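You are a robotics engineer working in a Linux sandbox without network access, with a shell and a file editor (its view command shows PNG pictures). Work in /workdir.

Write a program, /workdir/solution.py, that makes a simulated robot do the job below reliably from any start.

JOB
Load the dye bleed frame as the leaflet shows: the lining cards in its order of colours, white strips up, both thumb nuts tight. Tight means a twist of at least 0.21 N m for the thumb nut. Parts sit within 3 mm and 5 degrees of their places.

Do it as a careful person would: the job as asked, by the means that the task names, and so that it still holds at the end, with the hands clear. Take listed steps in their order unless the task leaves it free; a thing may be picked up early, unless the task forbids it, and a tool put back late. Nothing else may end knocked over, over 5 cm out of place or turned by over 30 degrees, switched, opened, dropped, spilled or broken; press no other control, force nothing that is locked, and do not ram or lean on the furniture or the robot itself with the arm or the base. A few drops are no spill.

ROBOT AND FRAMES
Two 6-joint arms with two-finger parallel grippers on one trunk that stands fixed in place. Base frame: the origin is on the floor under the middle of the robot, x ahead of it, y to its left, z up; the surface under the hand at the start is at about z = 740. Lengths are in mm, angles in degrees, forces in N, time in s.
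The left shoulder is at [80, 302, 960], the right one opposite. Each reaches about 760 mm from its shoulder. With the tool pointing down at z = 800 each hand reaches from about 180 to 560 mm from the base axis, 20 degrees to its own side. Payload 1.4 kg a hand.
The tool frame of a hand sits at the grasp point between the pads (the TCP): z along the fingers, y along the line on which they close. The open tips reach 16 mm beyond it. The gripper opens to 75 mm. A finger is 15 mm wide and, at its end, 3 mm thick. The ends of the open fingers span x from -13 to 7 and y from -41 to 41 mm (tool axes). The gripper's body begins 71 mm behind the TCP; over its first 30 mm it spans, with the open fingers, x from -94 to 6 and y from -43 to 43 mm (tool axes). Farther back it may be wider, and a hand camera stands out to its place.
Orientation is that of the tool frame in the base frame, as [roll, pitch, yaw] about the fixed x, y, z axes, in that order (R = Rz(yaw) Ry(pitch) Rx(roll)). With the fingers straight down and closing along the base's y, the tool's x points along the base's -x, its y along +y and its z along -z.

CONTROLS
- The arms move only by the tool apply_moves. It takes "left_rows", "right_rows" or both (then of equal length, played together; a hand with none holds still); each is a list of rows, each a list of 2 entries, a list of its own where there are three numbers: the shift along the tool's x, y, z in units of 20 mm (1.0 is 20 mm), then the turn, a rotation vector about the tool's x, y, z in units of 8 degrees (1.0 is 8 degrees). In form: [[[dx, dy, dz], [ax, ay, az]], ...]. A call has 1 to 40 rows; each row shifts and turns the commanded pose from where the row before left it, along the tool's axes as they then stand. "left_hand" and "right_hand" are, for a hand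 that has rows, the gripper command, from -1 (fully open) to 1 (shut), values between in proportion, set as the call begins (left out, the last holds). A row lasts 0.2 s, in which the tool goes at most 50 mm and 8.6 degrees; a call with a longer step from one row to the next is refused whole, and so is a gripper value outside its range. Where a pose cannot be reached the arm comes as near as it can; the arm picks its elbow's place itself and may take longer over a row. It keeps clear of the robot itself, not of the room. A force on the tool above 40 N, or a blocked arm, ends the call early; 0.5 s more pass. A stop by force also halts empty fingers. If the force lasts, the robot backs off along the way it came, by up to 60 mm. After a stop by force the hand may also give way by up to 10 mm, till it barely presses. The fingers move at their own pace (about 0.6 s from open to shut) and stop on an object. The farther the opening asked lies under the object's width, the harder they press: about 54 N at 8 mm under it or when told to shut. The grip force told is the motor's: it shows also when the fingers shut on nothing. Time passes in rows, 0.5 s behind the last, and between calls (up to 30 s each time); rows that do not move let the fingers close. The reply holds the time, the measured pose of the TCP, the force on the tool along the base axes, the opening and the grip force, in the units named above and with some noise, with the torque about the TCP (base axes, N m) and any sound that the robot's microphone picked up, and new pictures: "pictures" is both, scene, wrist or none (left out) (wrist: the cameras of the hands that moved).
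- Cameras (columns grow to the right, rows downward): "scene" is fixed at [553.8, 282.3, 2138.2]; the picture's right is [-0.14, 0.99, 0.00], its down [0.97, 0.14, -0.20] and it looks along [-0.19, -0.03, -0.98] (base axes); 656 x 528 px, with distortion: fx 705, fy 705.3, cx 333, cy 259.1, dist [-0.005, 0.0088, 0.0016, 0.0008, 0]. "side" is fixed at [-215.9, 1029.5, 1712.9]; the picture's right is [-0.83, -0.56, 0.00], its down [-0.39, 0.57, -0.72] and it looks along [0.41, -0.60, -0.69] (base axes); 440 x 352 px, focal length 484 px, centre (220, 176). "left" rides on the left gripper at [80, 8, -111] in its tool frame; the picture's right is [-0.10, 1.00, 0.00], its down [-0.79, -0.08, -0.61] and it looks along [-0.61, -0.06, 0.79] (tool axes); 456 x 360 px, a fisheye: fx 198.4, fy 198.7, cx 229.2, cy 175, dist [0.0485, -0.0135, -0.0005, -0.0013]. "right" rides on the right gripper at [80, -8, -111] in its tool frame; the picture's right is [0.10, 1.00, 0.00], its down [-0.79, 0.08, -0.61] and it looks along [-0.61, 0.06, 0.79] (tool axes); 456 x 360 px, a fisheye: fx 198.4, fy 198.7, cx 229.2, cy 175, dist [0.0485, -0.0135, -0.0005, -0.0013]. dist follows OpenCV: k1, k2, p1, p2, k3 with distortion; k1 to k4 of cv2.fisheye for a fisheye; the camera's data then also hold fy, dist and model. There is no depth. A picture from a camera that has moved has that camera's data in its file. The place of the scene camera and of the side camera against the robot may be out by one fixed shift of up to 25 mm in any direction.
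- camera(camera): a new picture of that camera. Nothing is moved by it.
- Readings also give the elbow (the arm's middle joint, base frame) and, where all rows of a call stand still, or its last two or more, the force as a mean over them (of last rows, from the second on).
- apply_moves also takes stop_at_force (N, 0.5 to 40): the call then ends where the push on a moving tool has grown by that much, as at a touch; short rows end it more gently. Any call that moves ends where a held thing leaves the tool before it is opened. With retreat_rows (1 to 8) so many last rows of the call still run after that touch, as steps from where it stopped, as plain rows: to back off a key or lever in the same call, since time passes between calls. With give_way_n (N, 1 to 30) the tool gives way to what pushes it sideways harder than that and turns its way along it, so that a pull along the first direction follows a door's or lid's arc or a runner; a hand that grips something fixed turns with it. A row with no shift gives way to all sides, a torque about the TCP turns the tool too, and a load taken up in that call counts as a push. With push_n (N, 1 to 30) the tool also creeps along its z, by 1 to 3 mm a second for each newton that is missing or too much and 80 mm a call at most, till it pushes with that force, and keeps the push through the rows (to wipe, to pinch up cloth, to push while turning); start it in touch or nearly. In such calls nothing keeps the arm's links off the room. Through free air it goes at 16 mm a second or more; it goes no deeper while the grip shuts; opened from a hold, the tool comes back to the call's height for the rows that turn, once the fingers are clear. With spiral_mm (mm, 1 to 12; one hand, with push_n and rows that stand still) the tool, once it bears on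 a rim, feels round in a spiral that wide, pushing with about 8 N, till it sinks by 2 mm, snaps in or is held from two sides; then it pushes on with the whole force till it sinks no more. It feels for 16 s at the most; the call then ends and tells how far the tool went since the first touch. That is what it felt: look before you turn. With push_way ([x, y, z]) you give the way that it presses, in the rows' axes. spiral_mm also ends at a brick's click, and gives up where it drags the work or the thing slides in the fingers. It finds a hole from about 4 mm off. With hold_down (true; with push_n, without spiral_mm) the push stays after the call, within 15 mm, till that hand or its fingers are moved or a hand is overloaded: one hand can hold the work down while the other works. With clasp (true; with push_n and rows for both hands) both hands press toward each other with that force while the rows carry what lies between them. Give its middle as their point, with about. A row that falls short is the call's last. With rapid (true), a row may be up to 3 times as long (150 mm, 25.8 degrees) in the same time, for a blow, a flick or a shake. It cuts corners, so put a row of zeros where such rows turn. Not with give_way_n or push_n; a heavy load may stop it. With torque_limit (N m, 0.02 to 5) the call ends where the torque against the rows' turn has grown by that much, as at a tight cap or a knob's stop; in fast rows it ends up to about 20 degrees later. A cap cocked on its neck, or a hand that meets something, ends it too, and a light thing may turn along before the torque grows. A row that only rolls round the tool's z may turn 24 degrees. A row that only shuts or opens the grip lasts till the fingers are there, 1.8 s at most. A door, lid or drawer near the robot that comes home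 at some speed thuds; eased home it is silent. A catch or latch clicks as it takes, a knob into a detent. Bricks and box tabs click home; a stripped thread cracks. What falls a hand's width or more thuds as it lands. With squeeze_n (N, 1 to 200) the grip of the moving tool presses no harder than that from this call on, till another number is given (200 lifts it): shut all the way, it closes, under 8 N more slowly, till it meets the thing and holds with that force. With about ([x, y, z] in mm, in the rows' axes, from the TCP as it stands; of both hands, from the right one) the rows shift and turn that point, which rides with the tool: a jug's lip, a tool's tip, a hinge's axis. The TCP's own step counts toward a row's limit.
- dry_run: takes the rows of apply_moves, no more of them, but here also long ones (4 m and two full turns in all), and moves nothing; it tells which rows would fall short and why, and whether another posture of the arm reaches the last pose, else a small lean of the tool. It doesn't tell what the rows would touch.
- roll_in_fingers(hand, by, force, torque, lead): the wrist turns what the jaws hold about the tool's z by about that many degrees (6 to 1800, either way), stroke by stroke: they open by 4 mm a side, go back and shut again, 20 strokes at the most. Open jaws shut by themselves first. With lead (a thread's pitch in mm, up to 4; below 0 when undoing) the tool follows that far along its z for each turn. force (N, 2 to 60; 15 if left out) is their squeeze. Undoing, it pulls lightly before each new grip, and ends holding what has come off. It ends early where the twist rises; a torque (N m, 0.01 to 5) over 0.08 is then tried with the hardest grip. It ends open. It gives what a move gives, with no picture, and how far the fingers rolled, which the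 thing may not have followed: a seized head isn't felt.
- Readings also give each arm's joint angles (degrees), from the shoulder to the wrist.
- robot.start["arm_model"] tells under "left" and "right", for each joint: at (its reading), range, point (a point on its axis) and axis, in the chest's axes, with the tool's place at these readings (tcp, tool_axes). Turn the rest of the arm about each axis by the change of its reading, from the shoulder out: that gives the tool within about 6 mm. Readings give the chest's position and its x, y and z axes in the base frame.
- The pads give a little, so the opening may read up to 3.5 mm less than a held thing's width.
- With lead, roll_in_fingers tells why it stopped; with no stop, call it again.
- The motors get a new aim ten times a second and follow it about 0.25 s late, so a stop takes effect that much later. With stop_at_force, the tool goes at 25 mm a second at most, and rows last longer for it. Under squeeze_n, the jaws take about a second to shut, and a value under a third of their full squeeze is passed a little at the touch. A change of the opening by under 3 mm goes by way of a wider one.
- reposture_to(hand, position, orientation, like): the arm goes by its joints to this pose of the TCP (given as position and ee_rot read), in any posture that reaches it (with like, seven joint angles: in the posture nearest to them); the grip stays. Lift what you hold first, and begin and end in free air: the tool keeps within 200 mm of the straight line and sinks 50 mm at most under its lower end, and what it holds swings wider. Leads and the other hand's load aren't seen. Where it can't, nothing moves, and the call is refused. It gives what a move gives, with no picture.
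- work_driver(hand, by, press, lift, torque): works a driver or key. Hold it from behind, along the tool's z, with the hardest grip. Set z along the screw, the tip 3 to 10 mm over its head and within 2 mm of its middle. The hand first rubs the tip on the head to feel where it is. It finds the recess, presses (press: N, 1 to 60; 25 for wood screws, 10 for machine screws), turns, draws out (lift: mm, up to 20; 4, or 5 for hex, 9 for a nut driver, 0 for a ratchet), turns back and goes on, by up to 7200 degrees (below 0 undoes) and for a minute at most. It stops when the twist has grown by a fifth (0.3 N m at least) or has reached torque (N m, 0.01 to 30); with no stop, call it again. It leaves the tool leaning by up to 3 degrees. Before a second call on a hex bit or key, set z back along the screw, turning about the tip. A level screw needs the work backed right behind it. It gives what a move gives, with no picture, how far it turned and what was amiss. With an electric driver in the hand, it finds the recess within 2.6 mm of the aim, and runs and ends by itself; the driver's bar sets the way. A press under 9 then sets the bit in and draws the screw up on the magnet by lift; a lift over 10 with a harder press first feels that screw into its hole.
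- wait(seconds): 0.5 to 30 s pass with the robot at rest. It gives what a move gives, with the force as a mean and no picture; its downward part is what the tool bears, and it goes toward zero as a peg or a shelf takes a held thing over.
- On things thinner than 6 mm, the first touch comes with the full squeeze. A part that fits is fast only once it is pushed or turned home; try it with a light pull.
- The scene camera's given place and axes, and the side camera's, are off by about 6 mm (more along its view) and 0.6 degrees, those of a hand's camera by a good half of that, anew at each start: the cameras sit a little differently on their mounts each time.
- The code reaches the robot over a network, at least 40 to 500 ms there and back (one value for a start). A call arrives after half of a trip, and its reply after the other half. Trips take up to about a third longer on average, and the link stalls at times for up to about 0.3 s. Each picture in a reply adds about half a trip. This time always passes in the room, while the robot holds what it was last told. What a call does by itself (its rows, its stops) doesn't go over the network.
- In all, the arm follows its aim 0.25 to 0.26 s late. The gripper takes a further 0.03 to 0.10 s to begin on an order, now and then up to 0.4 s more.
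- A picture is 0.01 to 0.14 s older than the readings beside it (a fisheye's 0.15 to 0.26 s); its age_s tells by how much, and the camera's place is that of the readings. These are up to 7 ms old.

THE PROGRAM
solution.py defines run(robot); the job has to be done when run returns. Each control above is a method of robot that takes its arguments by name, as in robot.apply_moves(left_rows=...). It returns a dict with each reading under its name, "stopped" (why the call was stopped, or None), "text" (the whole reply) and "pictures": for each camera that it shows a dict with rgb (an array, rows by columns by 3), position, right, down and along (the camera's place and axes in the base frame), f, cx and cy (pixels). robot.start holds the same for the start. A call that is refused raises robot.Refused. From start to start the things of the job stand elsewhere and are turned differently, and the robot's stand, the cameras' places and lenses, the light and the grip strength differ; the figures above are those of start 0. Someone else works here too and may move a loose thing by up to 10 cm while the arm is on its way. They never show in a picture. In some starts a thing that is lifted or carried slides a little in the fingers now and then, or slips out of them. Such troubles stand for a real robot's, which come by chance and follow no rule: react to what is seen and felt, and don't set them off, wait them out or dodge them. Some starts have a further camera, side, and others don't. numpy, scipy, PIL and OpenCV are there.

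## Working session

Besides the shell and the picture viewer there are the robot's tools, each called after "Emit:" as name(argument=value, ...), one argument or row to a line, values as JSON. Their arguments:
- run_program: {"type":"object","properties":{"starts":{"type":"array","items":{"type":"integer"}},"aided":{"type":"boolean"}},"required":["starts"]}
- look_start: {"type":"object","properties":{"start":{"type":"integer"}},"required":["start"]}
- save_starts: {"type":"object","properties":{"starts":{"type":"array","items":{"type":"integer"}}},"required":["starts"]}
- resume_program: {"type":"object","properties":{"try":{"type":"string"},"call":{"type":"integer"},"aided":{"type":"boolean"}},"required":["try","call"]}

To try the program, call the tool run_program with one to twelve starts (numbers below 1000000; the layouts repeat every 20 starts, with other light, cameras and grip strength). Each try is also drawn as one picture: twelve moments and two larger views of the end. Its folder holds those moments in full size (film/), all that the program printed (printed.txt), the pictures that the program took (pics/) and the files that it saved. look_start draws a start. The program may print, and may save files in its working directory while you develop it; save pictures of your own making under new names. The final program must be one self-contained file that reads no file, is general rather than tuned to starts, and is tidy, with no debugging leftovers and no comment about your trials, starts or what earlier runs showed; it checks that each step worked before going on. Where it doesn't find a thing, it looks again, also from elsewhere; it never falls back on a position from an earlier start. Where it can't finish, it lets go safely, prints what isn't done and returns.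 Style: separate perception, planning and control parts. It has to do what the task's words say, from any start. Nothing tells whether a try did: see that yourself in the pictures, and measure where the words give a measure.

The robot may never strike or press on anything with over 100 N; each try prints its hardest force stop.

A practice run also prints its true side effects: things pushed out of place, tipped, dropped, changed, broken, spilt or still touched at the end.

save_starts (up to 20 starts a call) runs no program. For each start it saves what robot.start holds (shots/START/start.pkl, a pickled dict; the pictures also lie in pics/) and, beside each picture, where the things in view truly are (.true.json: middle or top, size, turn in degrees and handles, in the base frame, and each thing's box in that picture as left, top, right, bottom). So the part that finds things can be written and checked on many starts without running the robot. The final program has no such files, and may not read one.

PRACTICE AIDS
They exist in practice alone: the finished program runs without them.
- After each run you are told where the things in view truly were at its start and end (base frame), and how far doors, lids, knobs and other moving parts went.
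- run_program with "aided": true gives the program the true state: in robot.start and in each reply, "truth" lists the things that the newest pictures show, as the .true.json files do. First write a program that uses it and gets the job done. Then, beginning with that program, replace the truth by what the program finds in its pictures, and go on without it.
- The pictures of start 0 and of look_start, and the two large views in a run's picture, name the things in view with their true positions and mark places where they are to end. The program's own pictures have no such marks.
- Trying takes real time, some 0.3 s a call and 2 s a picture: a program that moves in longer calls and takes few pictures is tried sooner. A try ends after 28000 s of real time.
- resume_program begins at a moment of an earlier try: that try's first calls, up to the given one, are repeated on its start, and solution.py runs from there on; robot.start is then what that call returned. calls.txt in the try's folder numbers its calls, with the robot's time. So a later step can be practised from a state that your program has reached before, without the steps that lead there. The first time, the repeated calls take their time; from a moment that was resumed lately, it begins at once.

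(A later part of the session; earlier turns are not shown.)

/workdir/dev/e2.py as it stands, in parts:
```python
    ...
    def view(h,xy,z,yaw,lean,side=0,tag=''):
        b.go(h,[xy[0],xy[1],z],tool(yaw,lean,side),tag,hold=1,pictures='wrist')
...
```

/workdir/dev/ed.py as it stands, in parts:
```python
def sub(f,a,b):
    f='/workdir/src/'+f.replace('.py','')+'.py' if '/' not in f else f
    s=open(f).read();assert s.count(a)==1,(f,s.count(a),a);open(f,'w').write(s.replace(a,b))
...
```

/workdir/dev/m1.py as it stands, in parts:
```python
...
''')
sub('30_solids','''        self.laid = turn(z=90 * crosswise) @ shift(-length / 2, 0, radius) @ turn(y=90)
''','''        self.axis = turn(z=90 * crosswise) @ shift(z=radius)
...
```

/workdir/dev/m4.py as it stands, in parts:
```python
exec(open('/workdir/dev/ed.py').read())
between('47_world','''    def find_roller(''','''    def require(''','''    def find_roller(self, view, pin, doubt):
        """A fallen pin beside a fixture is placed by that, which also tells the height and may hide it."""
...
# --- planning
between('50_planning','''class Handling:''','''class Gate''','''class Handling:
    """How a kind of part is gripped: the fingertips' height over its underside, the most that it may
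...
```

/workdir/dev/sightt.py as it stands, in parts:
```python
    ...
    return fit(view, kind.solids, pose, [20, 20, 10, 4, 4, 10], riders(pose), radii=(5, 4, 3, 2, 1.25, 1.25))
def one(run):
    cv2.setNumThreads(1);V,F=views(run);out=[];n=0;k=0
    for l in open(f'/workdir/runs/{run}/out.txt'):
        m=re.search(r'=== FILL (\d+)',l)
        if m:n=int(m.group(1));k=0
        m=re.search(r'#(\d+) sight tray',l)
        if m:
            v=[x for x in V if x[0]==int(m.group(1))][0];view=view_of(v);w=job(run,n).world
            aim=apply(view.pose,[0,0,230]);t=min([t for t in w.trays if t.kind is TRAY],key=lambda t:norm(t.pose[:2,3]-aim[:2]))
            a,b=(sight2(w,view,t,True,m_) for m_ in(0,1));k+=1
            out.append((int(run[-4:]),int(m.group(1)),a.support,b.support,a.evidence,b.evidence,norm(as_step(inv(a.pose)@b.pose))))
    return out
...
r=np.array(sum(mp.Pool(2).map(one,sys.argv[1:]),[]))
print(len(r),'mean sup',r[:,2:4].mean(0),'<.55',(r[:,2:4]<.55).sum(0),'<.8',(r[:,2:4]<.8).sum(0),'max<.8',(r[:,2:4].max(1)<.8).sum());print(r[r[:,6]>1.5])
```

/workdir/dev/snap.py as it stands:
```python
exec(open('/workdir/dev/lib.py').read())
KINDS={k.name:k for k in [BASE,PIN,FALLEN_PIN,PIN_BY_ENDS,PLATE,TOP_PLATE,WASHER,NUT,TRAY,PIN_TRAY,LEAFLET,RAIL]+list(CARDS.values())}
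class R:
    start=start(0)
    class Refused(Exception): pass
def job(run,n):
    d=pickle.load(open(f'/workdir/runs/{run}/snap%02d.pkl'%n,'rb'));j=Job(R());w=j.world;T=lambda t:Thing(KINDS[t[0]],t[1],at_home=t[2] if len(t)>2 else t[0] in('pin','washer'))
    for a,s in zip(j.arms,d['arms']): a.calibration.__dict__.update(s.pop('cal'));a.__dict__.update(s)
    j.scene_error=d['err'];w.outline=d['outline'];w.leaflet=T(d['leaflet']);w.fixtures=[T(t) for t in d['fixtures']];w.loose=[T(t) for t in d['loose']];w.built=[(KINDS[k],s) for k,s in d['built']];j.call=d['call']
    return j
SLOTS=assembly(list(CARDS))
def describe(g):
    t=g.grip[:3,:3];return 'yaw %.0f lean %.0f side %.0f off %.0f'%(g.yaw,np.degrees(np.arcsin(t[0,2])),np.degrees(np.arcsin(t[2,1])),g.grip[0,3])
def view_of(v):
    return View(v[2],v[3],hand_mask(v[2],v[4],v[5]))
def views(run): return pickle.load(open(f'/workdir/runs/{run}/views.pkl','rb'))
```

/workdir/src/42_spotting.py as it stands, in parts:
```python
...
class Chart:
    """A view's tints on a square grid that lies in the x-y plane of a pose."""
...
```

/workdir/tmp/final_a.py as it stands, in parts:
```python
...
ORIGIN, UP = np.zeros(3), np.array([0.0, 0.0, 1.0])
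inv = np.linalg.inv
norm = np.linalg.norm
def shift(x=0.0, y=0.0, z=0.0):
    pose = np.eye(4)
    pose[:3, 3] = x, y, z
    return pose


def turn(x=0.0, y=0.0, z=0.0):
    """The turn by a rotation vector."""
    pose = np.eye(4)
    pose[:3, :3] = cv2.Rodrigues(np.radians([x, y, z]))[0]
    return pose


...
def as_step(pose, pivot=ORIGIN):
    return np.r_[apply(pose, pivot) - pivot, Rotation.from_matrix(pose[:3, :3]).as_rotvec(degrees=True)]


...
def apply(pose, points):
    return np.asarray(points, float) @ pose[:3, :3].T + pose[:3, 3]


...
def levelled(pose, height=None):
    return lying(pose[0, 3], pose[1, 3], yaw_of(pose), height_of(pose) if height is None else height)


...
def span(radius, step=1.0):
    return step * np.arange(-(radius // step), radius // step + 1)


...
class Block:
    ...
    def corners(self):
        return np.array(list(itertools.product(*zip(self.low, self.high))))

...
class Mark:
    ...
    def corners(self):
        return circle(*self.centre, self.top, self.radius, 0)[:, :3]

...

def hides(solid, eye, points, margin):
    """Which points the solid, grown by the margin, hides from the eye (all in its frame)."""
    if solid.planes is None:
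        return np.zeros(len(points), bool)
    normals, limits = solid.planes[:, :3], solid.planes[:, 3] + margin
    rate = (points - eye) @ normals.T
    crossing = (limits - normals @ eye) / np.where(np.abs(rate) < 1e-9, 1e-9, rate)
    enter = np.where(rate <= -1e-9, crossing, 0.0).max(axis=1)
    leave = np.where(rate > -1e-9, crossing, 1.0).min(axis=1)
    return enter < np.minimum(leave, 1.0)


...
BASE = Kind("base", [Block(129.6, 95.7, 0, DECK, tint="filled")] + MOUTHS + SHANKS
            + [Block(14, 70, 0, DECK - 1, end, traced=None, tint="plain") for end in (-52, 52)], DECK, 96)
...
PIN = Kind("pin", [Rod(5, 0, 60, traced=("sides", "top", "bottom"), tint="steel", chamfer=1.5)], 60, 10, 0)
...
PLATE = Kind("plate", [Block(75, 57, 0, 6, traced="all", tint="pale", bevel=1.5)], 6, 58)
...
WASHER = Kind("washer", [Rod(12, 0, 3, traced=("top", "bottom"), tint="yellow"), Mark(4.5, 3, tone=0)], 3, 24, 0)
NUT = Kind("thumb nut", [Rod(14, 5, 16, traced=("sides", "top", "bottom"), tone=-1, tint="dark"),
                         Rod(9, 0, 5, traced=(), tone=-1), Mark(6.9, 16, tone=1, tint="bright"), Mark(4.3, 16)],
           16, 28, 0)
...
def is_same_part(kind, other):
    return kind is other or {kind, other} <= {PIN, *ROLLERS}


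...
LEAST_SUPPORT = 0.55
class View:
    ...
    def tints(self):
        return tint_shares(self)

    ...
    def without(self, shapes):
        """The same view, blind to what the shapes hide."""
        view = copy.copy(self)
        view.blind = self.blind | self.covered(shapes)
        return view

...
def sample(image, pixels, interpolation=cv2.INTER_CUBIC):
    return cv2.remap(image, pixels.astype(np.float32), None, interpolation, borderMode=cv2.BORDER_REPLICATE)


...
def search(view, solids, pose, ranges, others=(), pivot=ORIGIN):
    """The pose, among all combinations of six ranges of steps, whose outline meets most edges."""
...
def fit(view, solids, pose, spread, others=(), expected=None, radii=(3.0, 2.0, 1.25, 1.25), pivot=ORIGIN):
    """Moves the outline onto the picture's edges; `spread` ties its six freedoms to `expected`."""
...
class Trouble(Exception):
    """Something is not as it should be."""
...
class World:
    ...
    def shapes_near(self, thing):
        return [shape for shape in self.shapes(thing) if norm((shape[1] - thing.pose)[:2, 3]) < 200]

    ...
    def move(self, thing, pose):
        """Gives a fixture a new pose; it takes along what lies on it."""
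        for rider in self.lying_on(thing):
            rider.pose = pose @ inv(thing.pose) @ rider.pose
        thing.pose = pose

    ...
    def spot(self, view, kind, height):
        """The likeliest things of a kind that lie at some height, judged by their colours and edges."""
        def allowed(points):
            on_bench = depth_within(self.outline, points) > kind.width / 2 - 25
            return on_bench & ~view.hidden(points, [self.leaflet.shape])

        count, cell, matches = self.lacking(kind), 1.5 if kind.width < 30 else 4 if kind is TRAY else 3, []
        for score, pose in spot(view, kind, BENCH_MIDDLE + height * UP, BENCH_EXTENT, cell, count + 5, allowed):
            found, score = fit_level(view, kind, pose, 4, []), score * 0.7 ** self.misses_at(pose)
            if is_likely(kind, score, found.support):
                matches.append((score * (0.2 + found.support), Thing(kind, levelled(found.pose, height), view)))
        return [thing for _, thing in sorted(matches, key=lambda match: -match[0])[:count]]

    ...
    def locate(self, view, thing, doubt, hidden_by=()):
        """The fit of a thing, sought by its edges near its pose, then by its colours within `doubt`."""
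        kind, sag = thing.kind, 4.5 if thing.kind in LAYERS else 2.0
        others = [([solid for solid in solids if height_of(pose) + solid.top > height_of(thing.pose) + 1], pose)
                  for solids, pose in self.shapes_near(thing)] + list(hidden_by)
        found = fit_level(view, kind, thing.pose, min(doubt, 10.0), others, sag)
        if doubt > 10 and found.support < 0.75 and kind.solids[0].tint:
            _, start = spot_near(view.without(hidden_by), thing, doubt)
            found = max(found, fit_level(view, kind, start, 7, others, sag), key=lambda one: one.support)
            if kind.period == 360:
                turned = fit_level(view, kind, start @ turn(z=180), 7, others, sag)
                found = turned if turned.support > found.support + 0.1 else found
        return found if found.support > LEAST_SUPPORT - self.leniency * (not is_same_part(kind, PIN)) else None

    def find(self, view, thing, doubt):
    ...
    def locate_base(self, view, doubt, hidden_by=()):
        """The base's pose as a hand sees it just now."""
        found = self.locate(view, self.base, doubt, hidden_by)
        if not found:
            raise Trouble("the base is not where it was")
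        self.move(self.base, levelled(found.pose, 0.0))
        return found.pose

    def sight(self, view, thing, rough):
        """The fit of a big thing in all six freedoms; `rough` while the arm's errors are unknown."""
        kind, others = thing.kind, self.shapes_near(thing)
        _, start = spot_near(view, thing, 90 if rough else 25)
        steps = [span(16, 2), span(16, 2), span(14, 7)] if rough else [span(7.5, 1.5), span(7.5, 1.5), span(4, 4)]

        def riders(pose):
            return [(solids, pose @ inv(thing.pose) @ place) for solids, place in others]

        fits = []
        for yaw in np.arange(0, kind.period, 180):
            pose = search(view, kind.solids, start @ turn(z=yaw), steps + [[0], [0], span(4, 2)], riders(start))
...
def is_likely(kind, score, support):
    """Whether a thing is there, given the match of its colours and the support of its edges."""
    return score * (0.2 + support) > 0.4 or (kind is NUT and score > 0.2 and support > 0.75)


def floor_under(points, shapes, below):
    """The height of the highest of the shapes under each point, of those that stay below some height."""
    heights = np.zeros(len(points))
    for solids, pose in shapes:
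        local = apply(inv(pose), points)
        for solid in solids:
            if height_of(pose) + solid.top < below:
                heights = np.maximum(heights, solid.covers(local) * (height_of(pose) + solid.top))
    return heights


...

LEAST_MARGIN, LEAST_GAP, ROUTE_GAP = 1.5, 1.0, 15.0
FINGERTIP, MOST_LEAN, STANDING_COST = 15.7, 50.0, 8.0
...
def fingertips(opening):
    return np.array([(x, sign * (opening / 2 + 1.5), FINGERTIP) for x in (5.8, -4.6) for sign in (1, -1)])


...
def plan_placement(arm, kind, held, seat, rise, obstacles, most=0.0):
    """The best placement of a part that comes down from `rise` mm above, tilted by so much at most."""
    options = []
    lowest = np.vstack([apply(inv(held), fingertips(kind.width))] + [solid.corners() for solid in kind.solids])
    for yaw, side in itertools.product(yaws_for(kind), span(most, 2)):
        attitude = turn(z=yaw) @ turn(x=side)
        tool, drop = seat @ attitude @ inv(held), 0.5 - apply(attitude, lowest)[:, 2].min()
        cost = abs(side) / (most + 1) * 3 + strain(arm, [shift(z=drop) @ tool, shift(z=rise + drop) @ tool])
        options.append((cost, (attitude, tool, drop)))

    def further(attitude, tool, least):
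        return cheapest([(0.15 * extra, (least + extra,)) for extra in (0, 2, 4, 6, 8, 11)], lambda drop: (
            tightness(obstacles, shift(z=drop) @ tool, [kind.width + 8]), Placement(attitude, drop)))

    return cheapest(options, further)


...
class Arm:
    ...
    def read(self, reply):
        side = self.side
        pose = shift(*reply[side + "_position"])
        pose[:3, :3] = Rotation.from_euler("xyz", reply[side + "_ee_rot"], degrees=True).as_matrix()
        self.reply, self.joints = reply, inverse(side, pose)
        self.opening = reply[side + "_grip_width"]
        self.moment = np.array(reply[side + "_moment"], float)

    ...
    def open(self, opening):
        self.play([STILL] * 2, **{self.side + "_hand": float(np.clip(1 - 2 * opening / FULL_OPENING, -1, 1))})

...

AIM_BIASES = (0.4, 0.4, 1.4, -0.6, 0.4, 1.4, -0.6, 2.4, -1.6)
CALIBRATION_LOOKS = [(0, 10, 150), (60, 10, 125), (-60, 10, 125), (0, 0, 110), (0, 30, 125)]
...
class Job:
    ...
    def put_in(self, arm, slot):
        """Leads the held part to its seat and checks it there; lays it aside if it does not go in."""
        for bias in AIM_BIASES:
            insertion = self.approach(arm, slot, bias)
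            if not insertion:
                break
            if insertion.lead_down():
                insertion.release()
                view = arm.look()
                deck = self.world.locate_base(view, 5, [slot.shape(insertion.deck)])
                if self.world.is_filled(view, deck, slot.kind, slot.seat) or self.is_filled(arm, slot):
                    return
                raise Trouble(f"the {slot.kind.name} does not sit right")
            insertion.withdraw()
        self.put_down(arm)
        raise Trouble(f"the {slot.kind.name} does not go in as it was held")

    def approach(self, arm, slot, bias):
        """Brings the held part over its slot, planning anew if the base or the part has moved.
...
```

```bash
cd /workdir; cp -r src tmp/src_032; cat dev/ed.py; cat > tmp/e1.py <<'EOF'
exec(open('/workdir/dev/ed.py').read())
sub('50_planning','''    lowest = np.vstack([apply(inv(held), fingertips(kind.width))] + [solid.corners() for solid in kind.solids])
''','''    tips = apply(inv(held), fingertips(kind.width) + TIP_CLEARANCE * UP)
    lowest = np.vstack([tips] + [solid.corners() for solid in kind.solids])
''')
sub('50_planning','''    """The best placement of a part that comes down from `rise` mm above, tilted by so much at most."""
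''','''    """The best placement of a part that comes down from `rise` mm above, tilted by so much at most.
    The fingertips stay clear of what is beneath, or they would drag it along as they open."""
''')
sub('50_planning','LEAST_MARGIN, LEAST_GAP, ROUTE_GAP = 1.5, 1.0, 15.0','LEAST_MARGIN, LEAST_GAP, TIP_CLEARANCE, ROUTE_GAP = 1.5, 1.0, 2.5, 15.0')
sub('70_job','AIM_BIASES = (0.4, 0.4, 1.4, -0.6, 0.4, 1.4, -0.6, 2.4, -1.6)','AIM_BIASES = {PIN: 0.3, NUT: -0.5}\nAIM_SHIFTS = (0, 0, -0.8, 0.8, 0, -0.8, 0.8, -1.8, 1.8)')
sub('70_job','''        for bias in AIM_BIASES:
            insertion = self.approach(arm, slot, bias)
''','''        for aside in AIM_SHIFTS:
            insertion = self.approach(arm, slot, AIM_BIASES.get(slot.kind, 0.0) + aside)
''')
sub('30_solids','''def hides(solid, eye''','''class Mounted:
    """A solid that sits at some offset in the frame of a bigger thing."""

    def __init__(self, solid, offset):
        self.solid, self.offset = solid, offset
        self.planes = None if solid.planes is None else np.c_[solid.planes[:, :3], solid.planes @ np.r_[offset, 1]]

    def outline(self, eye):
        return self.solid.outline(eye - self.offset) + np.r_[self.offset, 0, 0, 0, 0]


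def hides(solid, eye''')
sub('47_world','''            raise Trouble("the base is not where it was")
        self.move(self.base, levelled(found.pose, 0.0))
        return found.pose
''','''            raise Trouble("the base is not where it was")
        deck = self.refit_base(view, found.pose, list(hidden_by))
        self.move(self.base, levelled(deck, 0.0))
        return deck

    def refit_base(self, view, deck, hidden_by):
        """The top plate may hide both ends of the base; then what sits on the studs tells where it is."""
        on_studs = [Mounted(solid, seat[:3, 3]) for kind, seat in self.built if kind in (WASHER, NUT)
                    for solid in kind.solids]
        if not on_studs:
            return deck
        others = hidden_by + [(kind.solids, deck @ seat) for kind, seat in self.built if kind not in (WASHER, NUT)]
        start = search(view, BASE.solids + on_studs, deck, [span(16), span(2), [0], [0], [0], [0]], others)
        return fit(view, BASE.solids + on_studs, start, [6, 6, 2, 0.5, 0.5, 4], others).pose
''')
sub('47_world','''            if is_likely(kind, score, found.support):
                matches''','''            if is_likely(kind, score, found.support) and stands_out(view, kind, found.pose):
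                matches''')
sub('47_world','''        return found if found.support > LEAST_SUPPORT - self.leniency * (not is_same_part(kind, PIN)) else None
''','''        is_supported = found.support > LEAST_SUPPORT - self.leniency * (not is_same_part(kind, PIN))
        return found if is_supported and stands_out(view.without(others), kind, found.pose) else None
''')
sub('47_world','''def floor_under(''','''def stands_out(view, kind, pose):
    """A plate may be as pale as a tray, but unlike a tray's corner it differs from what is on each side."""
    if kind is not PLATE:
        return True
    half = kind.solids[0].high[:2]
    chart = Chart(view, pose @ shift(z=kind.face), half + 12, 2)
    local, colour = apply(inv(pose), chart.points)[..., :2], sample(view.tints["colour"], chart.pixels)
    inside = chart.seen & (np.abs(local) < half - 4).all(axis=2)
    if inside.sum() < 20:
        return False
    contrast = norm((colour - np.median(colour[inside], axis=0)) * [1, 1, 0.6], axis=2)
    sides = [chart.seen & (sign * local[..., axis] > half[axis] + 4) for axis in (0, 1) for sign in (1, -1)]
    return all(np.median(contrast[side]) > 0.115 for side in sides if side.sum() > 10)


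def floor_under(''')
EOF
python3 tmp/e1.py; python3 - <<'EOF'
s=open('/workdir/dev/sightt.py').read()
s=s.replace("def one(run):","""def hop(self,view,thing,found):
    kind, others = thing.kind, self.shapes_near(thing)
    def riders(pose): return [(solids, pose @ inv(thing.pose) @ place) for solids, place in others]
    for step in [shift(y=4),shift(y=-4),shift(z=5),shift(z=-5),turn(x=2),turn(x=-2)]:
        pose=found.pose@step
        found=max(found,fit(view, kind.solids, pose, [20, 20, 10, 4, 4, 10], riders(pose), radii=(2,2, 1.25, 1.25)),key=lambda one:one.evidence)
    return found
def one(run):""").replace("k+=1\n","k+=1;c=hop(w,view,t,a);b=max(a,b,key=lambda o:o.evidence);d=hop(w,view,t,b)\n").replace("a.support,b.support,a.evidence,b.evidence,norm(as_step(inv(a.pose)@b.pose))","a.support,b.support,c.support,d.support,a.evidence,b.evidence,c.evidence,d.evidence")
s=s[:s.index("print(len(r)")]+"print(r[:,2:].mean(0),(r[:,2:6]<.55).sum(0),(r[:,2:6]<.8).sum(0));print(r[r[:,5]<.8])\n"
open('/workdir/dev/sightt.py','w').write(s)
EOF
time OMP_NUM_THREADS=1 python3 dev/sightt.py $(cd runs; ls -d 032_* 029_*)
```

```text
def sub(f,a,b):
    f='/workdir/src/'+f.replace('.py','')+'.py' if '/' not in f else f
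    s=open(f).read();assert s.count(a)==1,(f,s.count(a),a);open(f,'w').write(s.replace(a,b))
def between(f,a,b,new):
    f='/workdir/src/'+f.replace('.py','')+'.py' if '/' not in f else f
    s=open(f).read();assert s.count(a)==1,(f,s.count(a),a);i=s.index(a);j=s.index(b,i+len(a)) if b else len(s);open(f,'w').write(s[:i]+new+s[j:])
[  0.85   0.88   0.91   0.91 239.1  252.89 268.07 269.17] [2 2 1 1] [36 22  9  5]
[[5012.    535.      0.24    0.24    0.25    0.25 -186.63 -186.63 -183.73 -183.73]
 [6001.     20.      0.63    0.63    0.63    0.63  125.37  125.54  125.37  125.54]
 [6002.    538.      0.64    0.64    0.79    0.79  183.05  183.05  301.39  301.39]
 [6013.     24.      0.68    0.78    0.78    0.78  174.78  234.33  233.72  234.92]
 [6013.    752.      0.79    0.79    0.79    0.79  290.17  290.17  291.96  291.96]]
real	1m34.703s
user	2m40.817s
sys	0m4.522s
```

```bash
cd /workdir; grep -h "excess" runs/032_*/out.txt runs/029_*/out.txt | awk '$4>-1' | sed 's/.*excess//' | sort -n | awk 'NR%4==0' | tr '\n' ';' | cut -c1-1500; echo; sed -n 1,83p src/10_geometry.py | grep -A6 "def pointing\|def span\|def levelled\|def lying\|def tilt_of"; cat dev/hung.py | cut -c1-200; grep -n "" runs/032_start6014/calls.txt | sed -n 498,506p | cut -c1-150
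```

```text
 -0.7 [ 2.  -0.5  2.3]; -0.5 [ 1.9 -0.6  0.6]; -0.3 [-0.4 -0.8  5.2]; -0.1 [-0.1 -0.3  5.2]; -0.0 [ 0.7 -0.2  5. ]; 0.0 [1.5 0.  4. ]; 0.2 [-0.5  0.8  4.3]; 0.3 [1.7 0.3 2.1]; 0.6 [1.5 0.7 3.1]; 0.7 [ 4.5 -1.8  2.6]; 0.8 [-0.7  0.9  5.6]; 0.9 [ 2.9 -0.4  2.2]; 1.1 [ 1.5 -0.3  5.9]; 1.2 [0.5 0.6 6. ]; 1.3 [ 1.1 -0.3  6.7]; 1.4 [ 1.4 -0.6  5.3]; 1.5 [ 1.4 -0.6  6.7]; 1.6 [ 1.7 -0.3  2.2]; 1.7 [ 0.1 -1.3  6.3]; 2.4 [ 0.6 -0.9  5.4]; 4.1 [-0.6  0.4  5.7]; 5.4 [-0.1  0.6  3.8]; 5.6 [0.5 1.3 7.3];

def lying(x, y, yaw=0.0, height=0.0):
    """The pose of a level thing at some height over the bench."""
    return shift(x, y, BENCH + height) @ turn(z=yaw)


def apply(pose, points):
    return np.asarray(points, float) @ pose[:3, :3].T + pose[:3, 3]
--
def tilt_of(pose):
    return np.degrees(np.arccos(np.clip(pose[2, 2], -1, 1)))


def height_of(pose):
    return pose[2, 3] - BENCH

--
def levelled(pose, height=None):
    return lying(pose[0, 3], pose[1, 3], yaw_of(pose), height_of(pose) if height is None else height)


def wrap(angle, period=360.0):
    return (angle + period / 2) % period - period / 2

--
def span(radius, step=1.0):
    return step * np.arange(-(radius // step), radius // step + 1)


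def unit(vector):
    return vector / (norm(vector, axis=-1, keepdims=True) + 1e-12)

--
def pointing(yaw=0.0, lean=0.0, side=0.0):
    """Fingers down, leant about their closing line away from the hand's camera, and tilted sideways."""
    return turn(z=yaw) @ turn(x=side) @ turn(y=-lean) @ np.diag([-1.0, 1.0, -1.0, 1.0])



# ---- harness: resume after a hung top plate, or before the second arm's calibration
if '5019' in os.getcwd():
    RESUME='/workdir/runs/029_start5019/snap13.pkl';LIMIT=15
    _restore=restore
    def restore(j,path):
        _restore(j,path);j.scene=None;j.world.loose=[t for t in j.world.loose if t.kind is not TOP_PLATE]
        for a in j.arms: a.take_aim()
        f=j.fill
        def fill(s):
            if s.kind is TOP_PLATE and not j.begun: j.begun=s
            return f(s)
        j.fill=fill
else:
    RESUME='/workdir/runs/029_start5001/snap05.pkl';LIMIT=14
498:498 864.6 s apply_moves
499:499 865.5 s apply_moves
500:500 868.7 s apply_moves
501:501 870.1 s apply_moves
502:502 871.6 s apply_moves
503:503 872.6 s reposture_to
504:504 878.0 s apply_moves
505:505 878.3 s camera
506:506 881.9 s apply_moves
```

```bash
cd /workdir && ls src dev && wc -l src/*.py && cat mk.sh && python3 dev/lint.py
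```

```text
dev:
an1.py
an2.py
an3.py
an4.py
an5.py
an6.py
an7.py
an8.py
base0.py
c1.py
c10.py
c11.py
c12.py
c2.py
c3.py
c4.py
c5.py
c6.py
c7.py
c8.py
c9.py
cam0.py
caught.py
d9.py
drops.py
e1.py
e2.py
e3.py
e4.py
ed.py
f1.py
f2.py
fit0.py
fits.py
framefit.py
framefit2.py
g1.py
g2.py
h1.py
h2.py
h3.py
h4.py
h5.py
h6.py
hung.py
k1.py
k10.py
k11.py
k12.py
k13.py
k14.py
k15.py
k16.py
k17.py
k18.py
k19.py
k2.py
k3.py
k4.py
k5.py
k6.py
k7.py
k8.py
k9.py
kin1.py
layers.py
layers2.py
lib.py
lint.py
m1.py
m2.py
m3.py
m4.py
mont.py
p1.py
p2.py
p3.py
pindrop.py
plan1.py
plan2.py
q1.py
q10.py
q2.py
q3.py
q4.py
q5.py
q6.py
q7.py
q8.py
q9.py
s1.py
s2.py
s3.py
sightt.py
snap.py
stand.py
surv.py
t1.py
t2.py
t3.py
t4.py
t5.py
t6.py
tint.py
trace.py
v.py
x0.py
x1.py
x2.py
x3.py
x4.py
x5.py
x6.py

src:
10_geometry.py
20_arm_model.py
30_solids.py
35_kit.py
40_edges.py
42_spotting.py
45_calibration.py
47_world.py
50_planning.py
60_control.py
65_insertion.py
70_job.py
    83 src/10_geometry.py
    77 src/20_arm_model.py
   167 src/30_solids.py
    69 src/35_kit.py
   230 src/40_edges.py
   116 src/42_spotting.py
    85 src/45_calibration.py
   479 src/47_world.py
   400 src/50_planning.py
   195 src/60_control.py
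   173 src/65_insertion.py
   439 src/70_job.py
  2513 total
#!/bin/sh
# mk.sh final | mk.sh [LIMIT [SNAPSHOT]]
cd /workdir
if [ "$1" = final ]; then cat src/*.py > solution.py
else (cat src/*.py dev/trace.py; echo "LIMIT=${1:-99};RESUME='$2'") > solution.py; fi
python3 -c "import ast;ast.parse(open('solution.py').read())"; python3 -m pyflakes solution.py 2>/dev/null | head
undefined set()
unused set()
unknown attrs set()
unread attrs set()
long [] lines 2513
```

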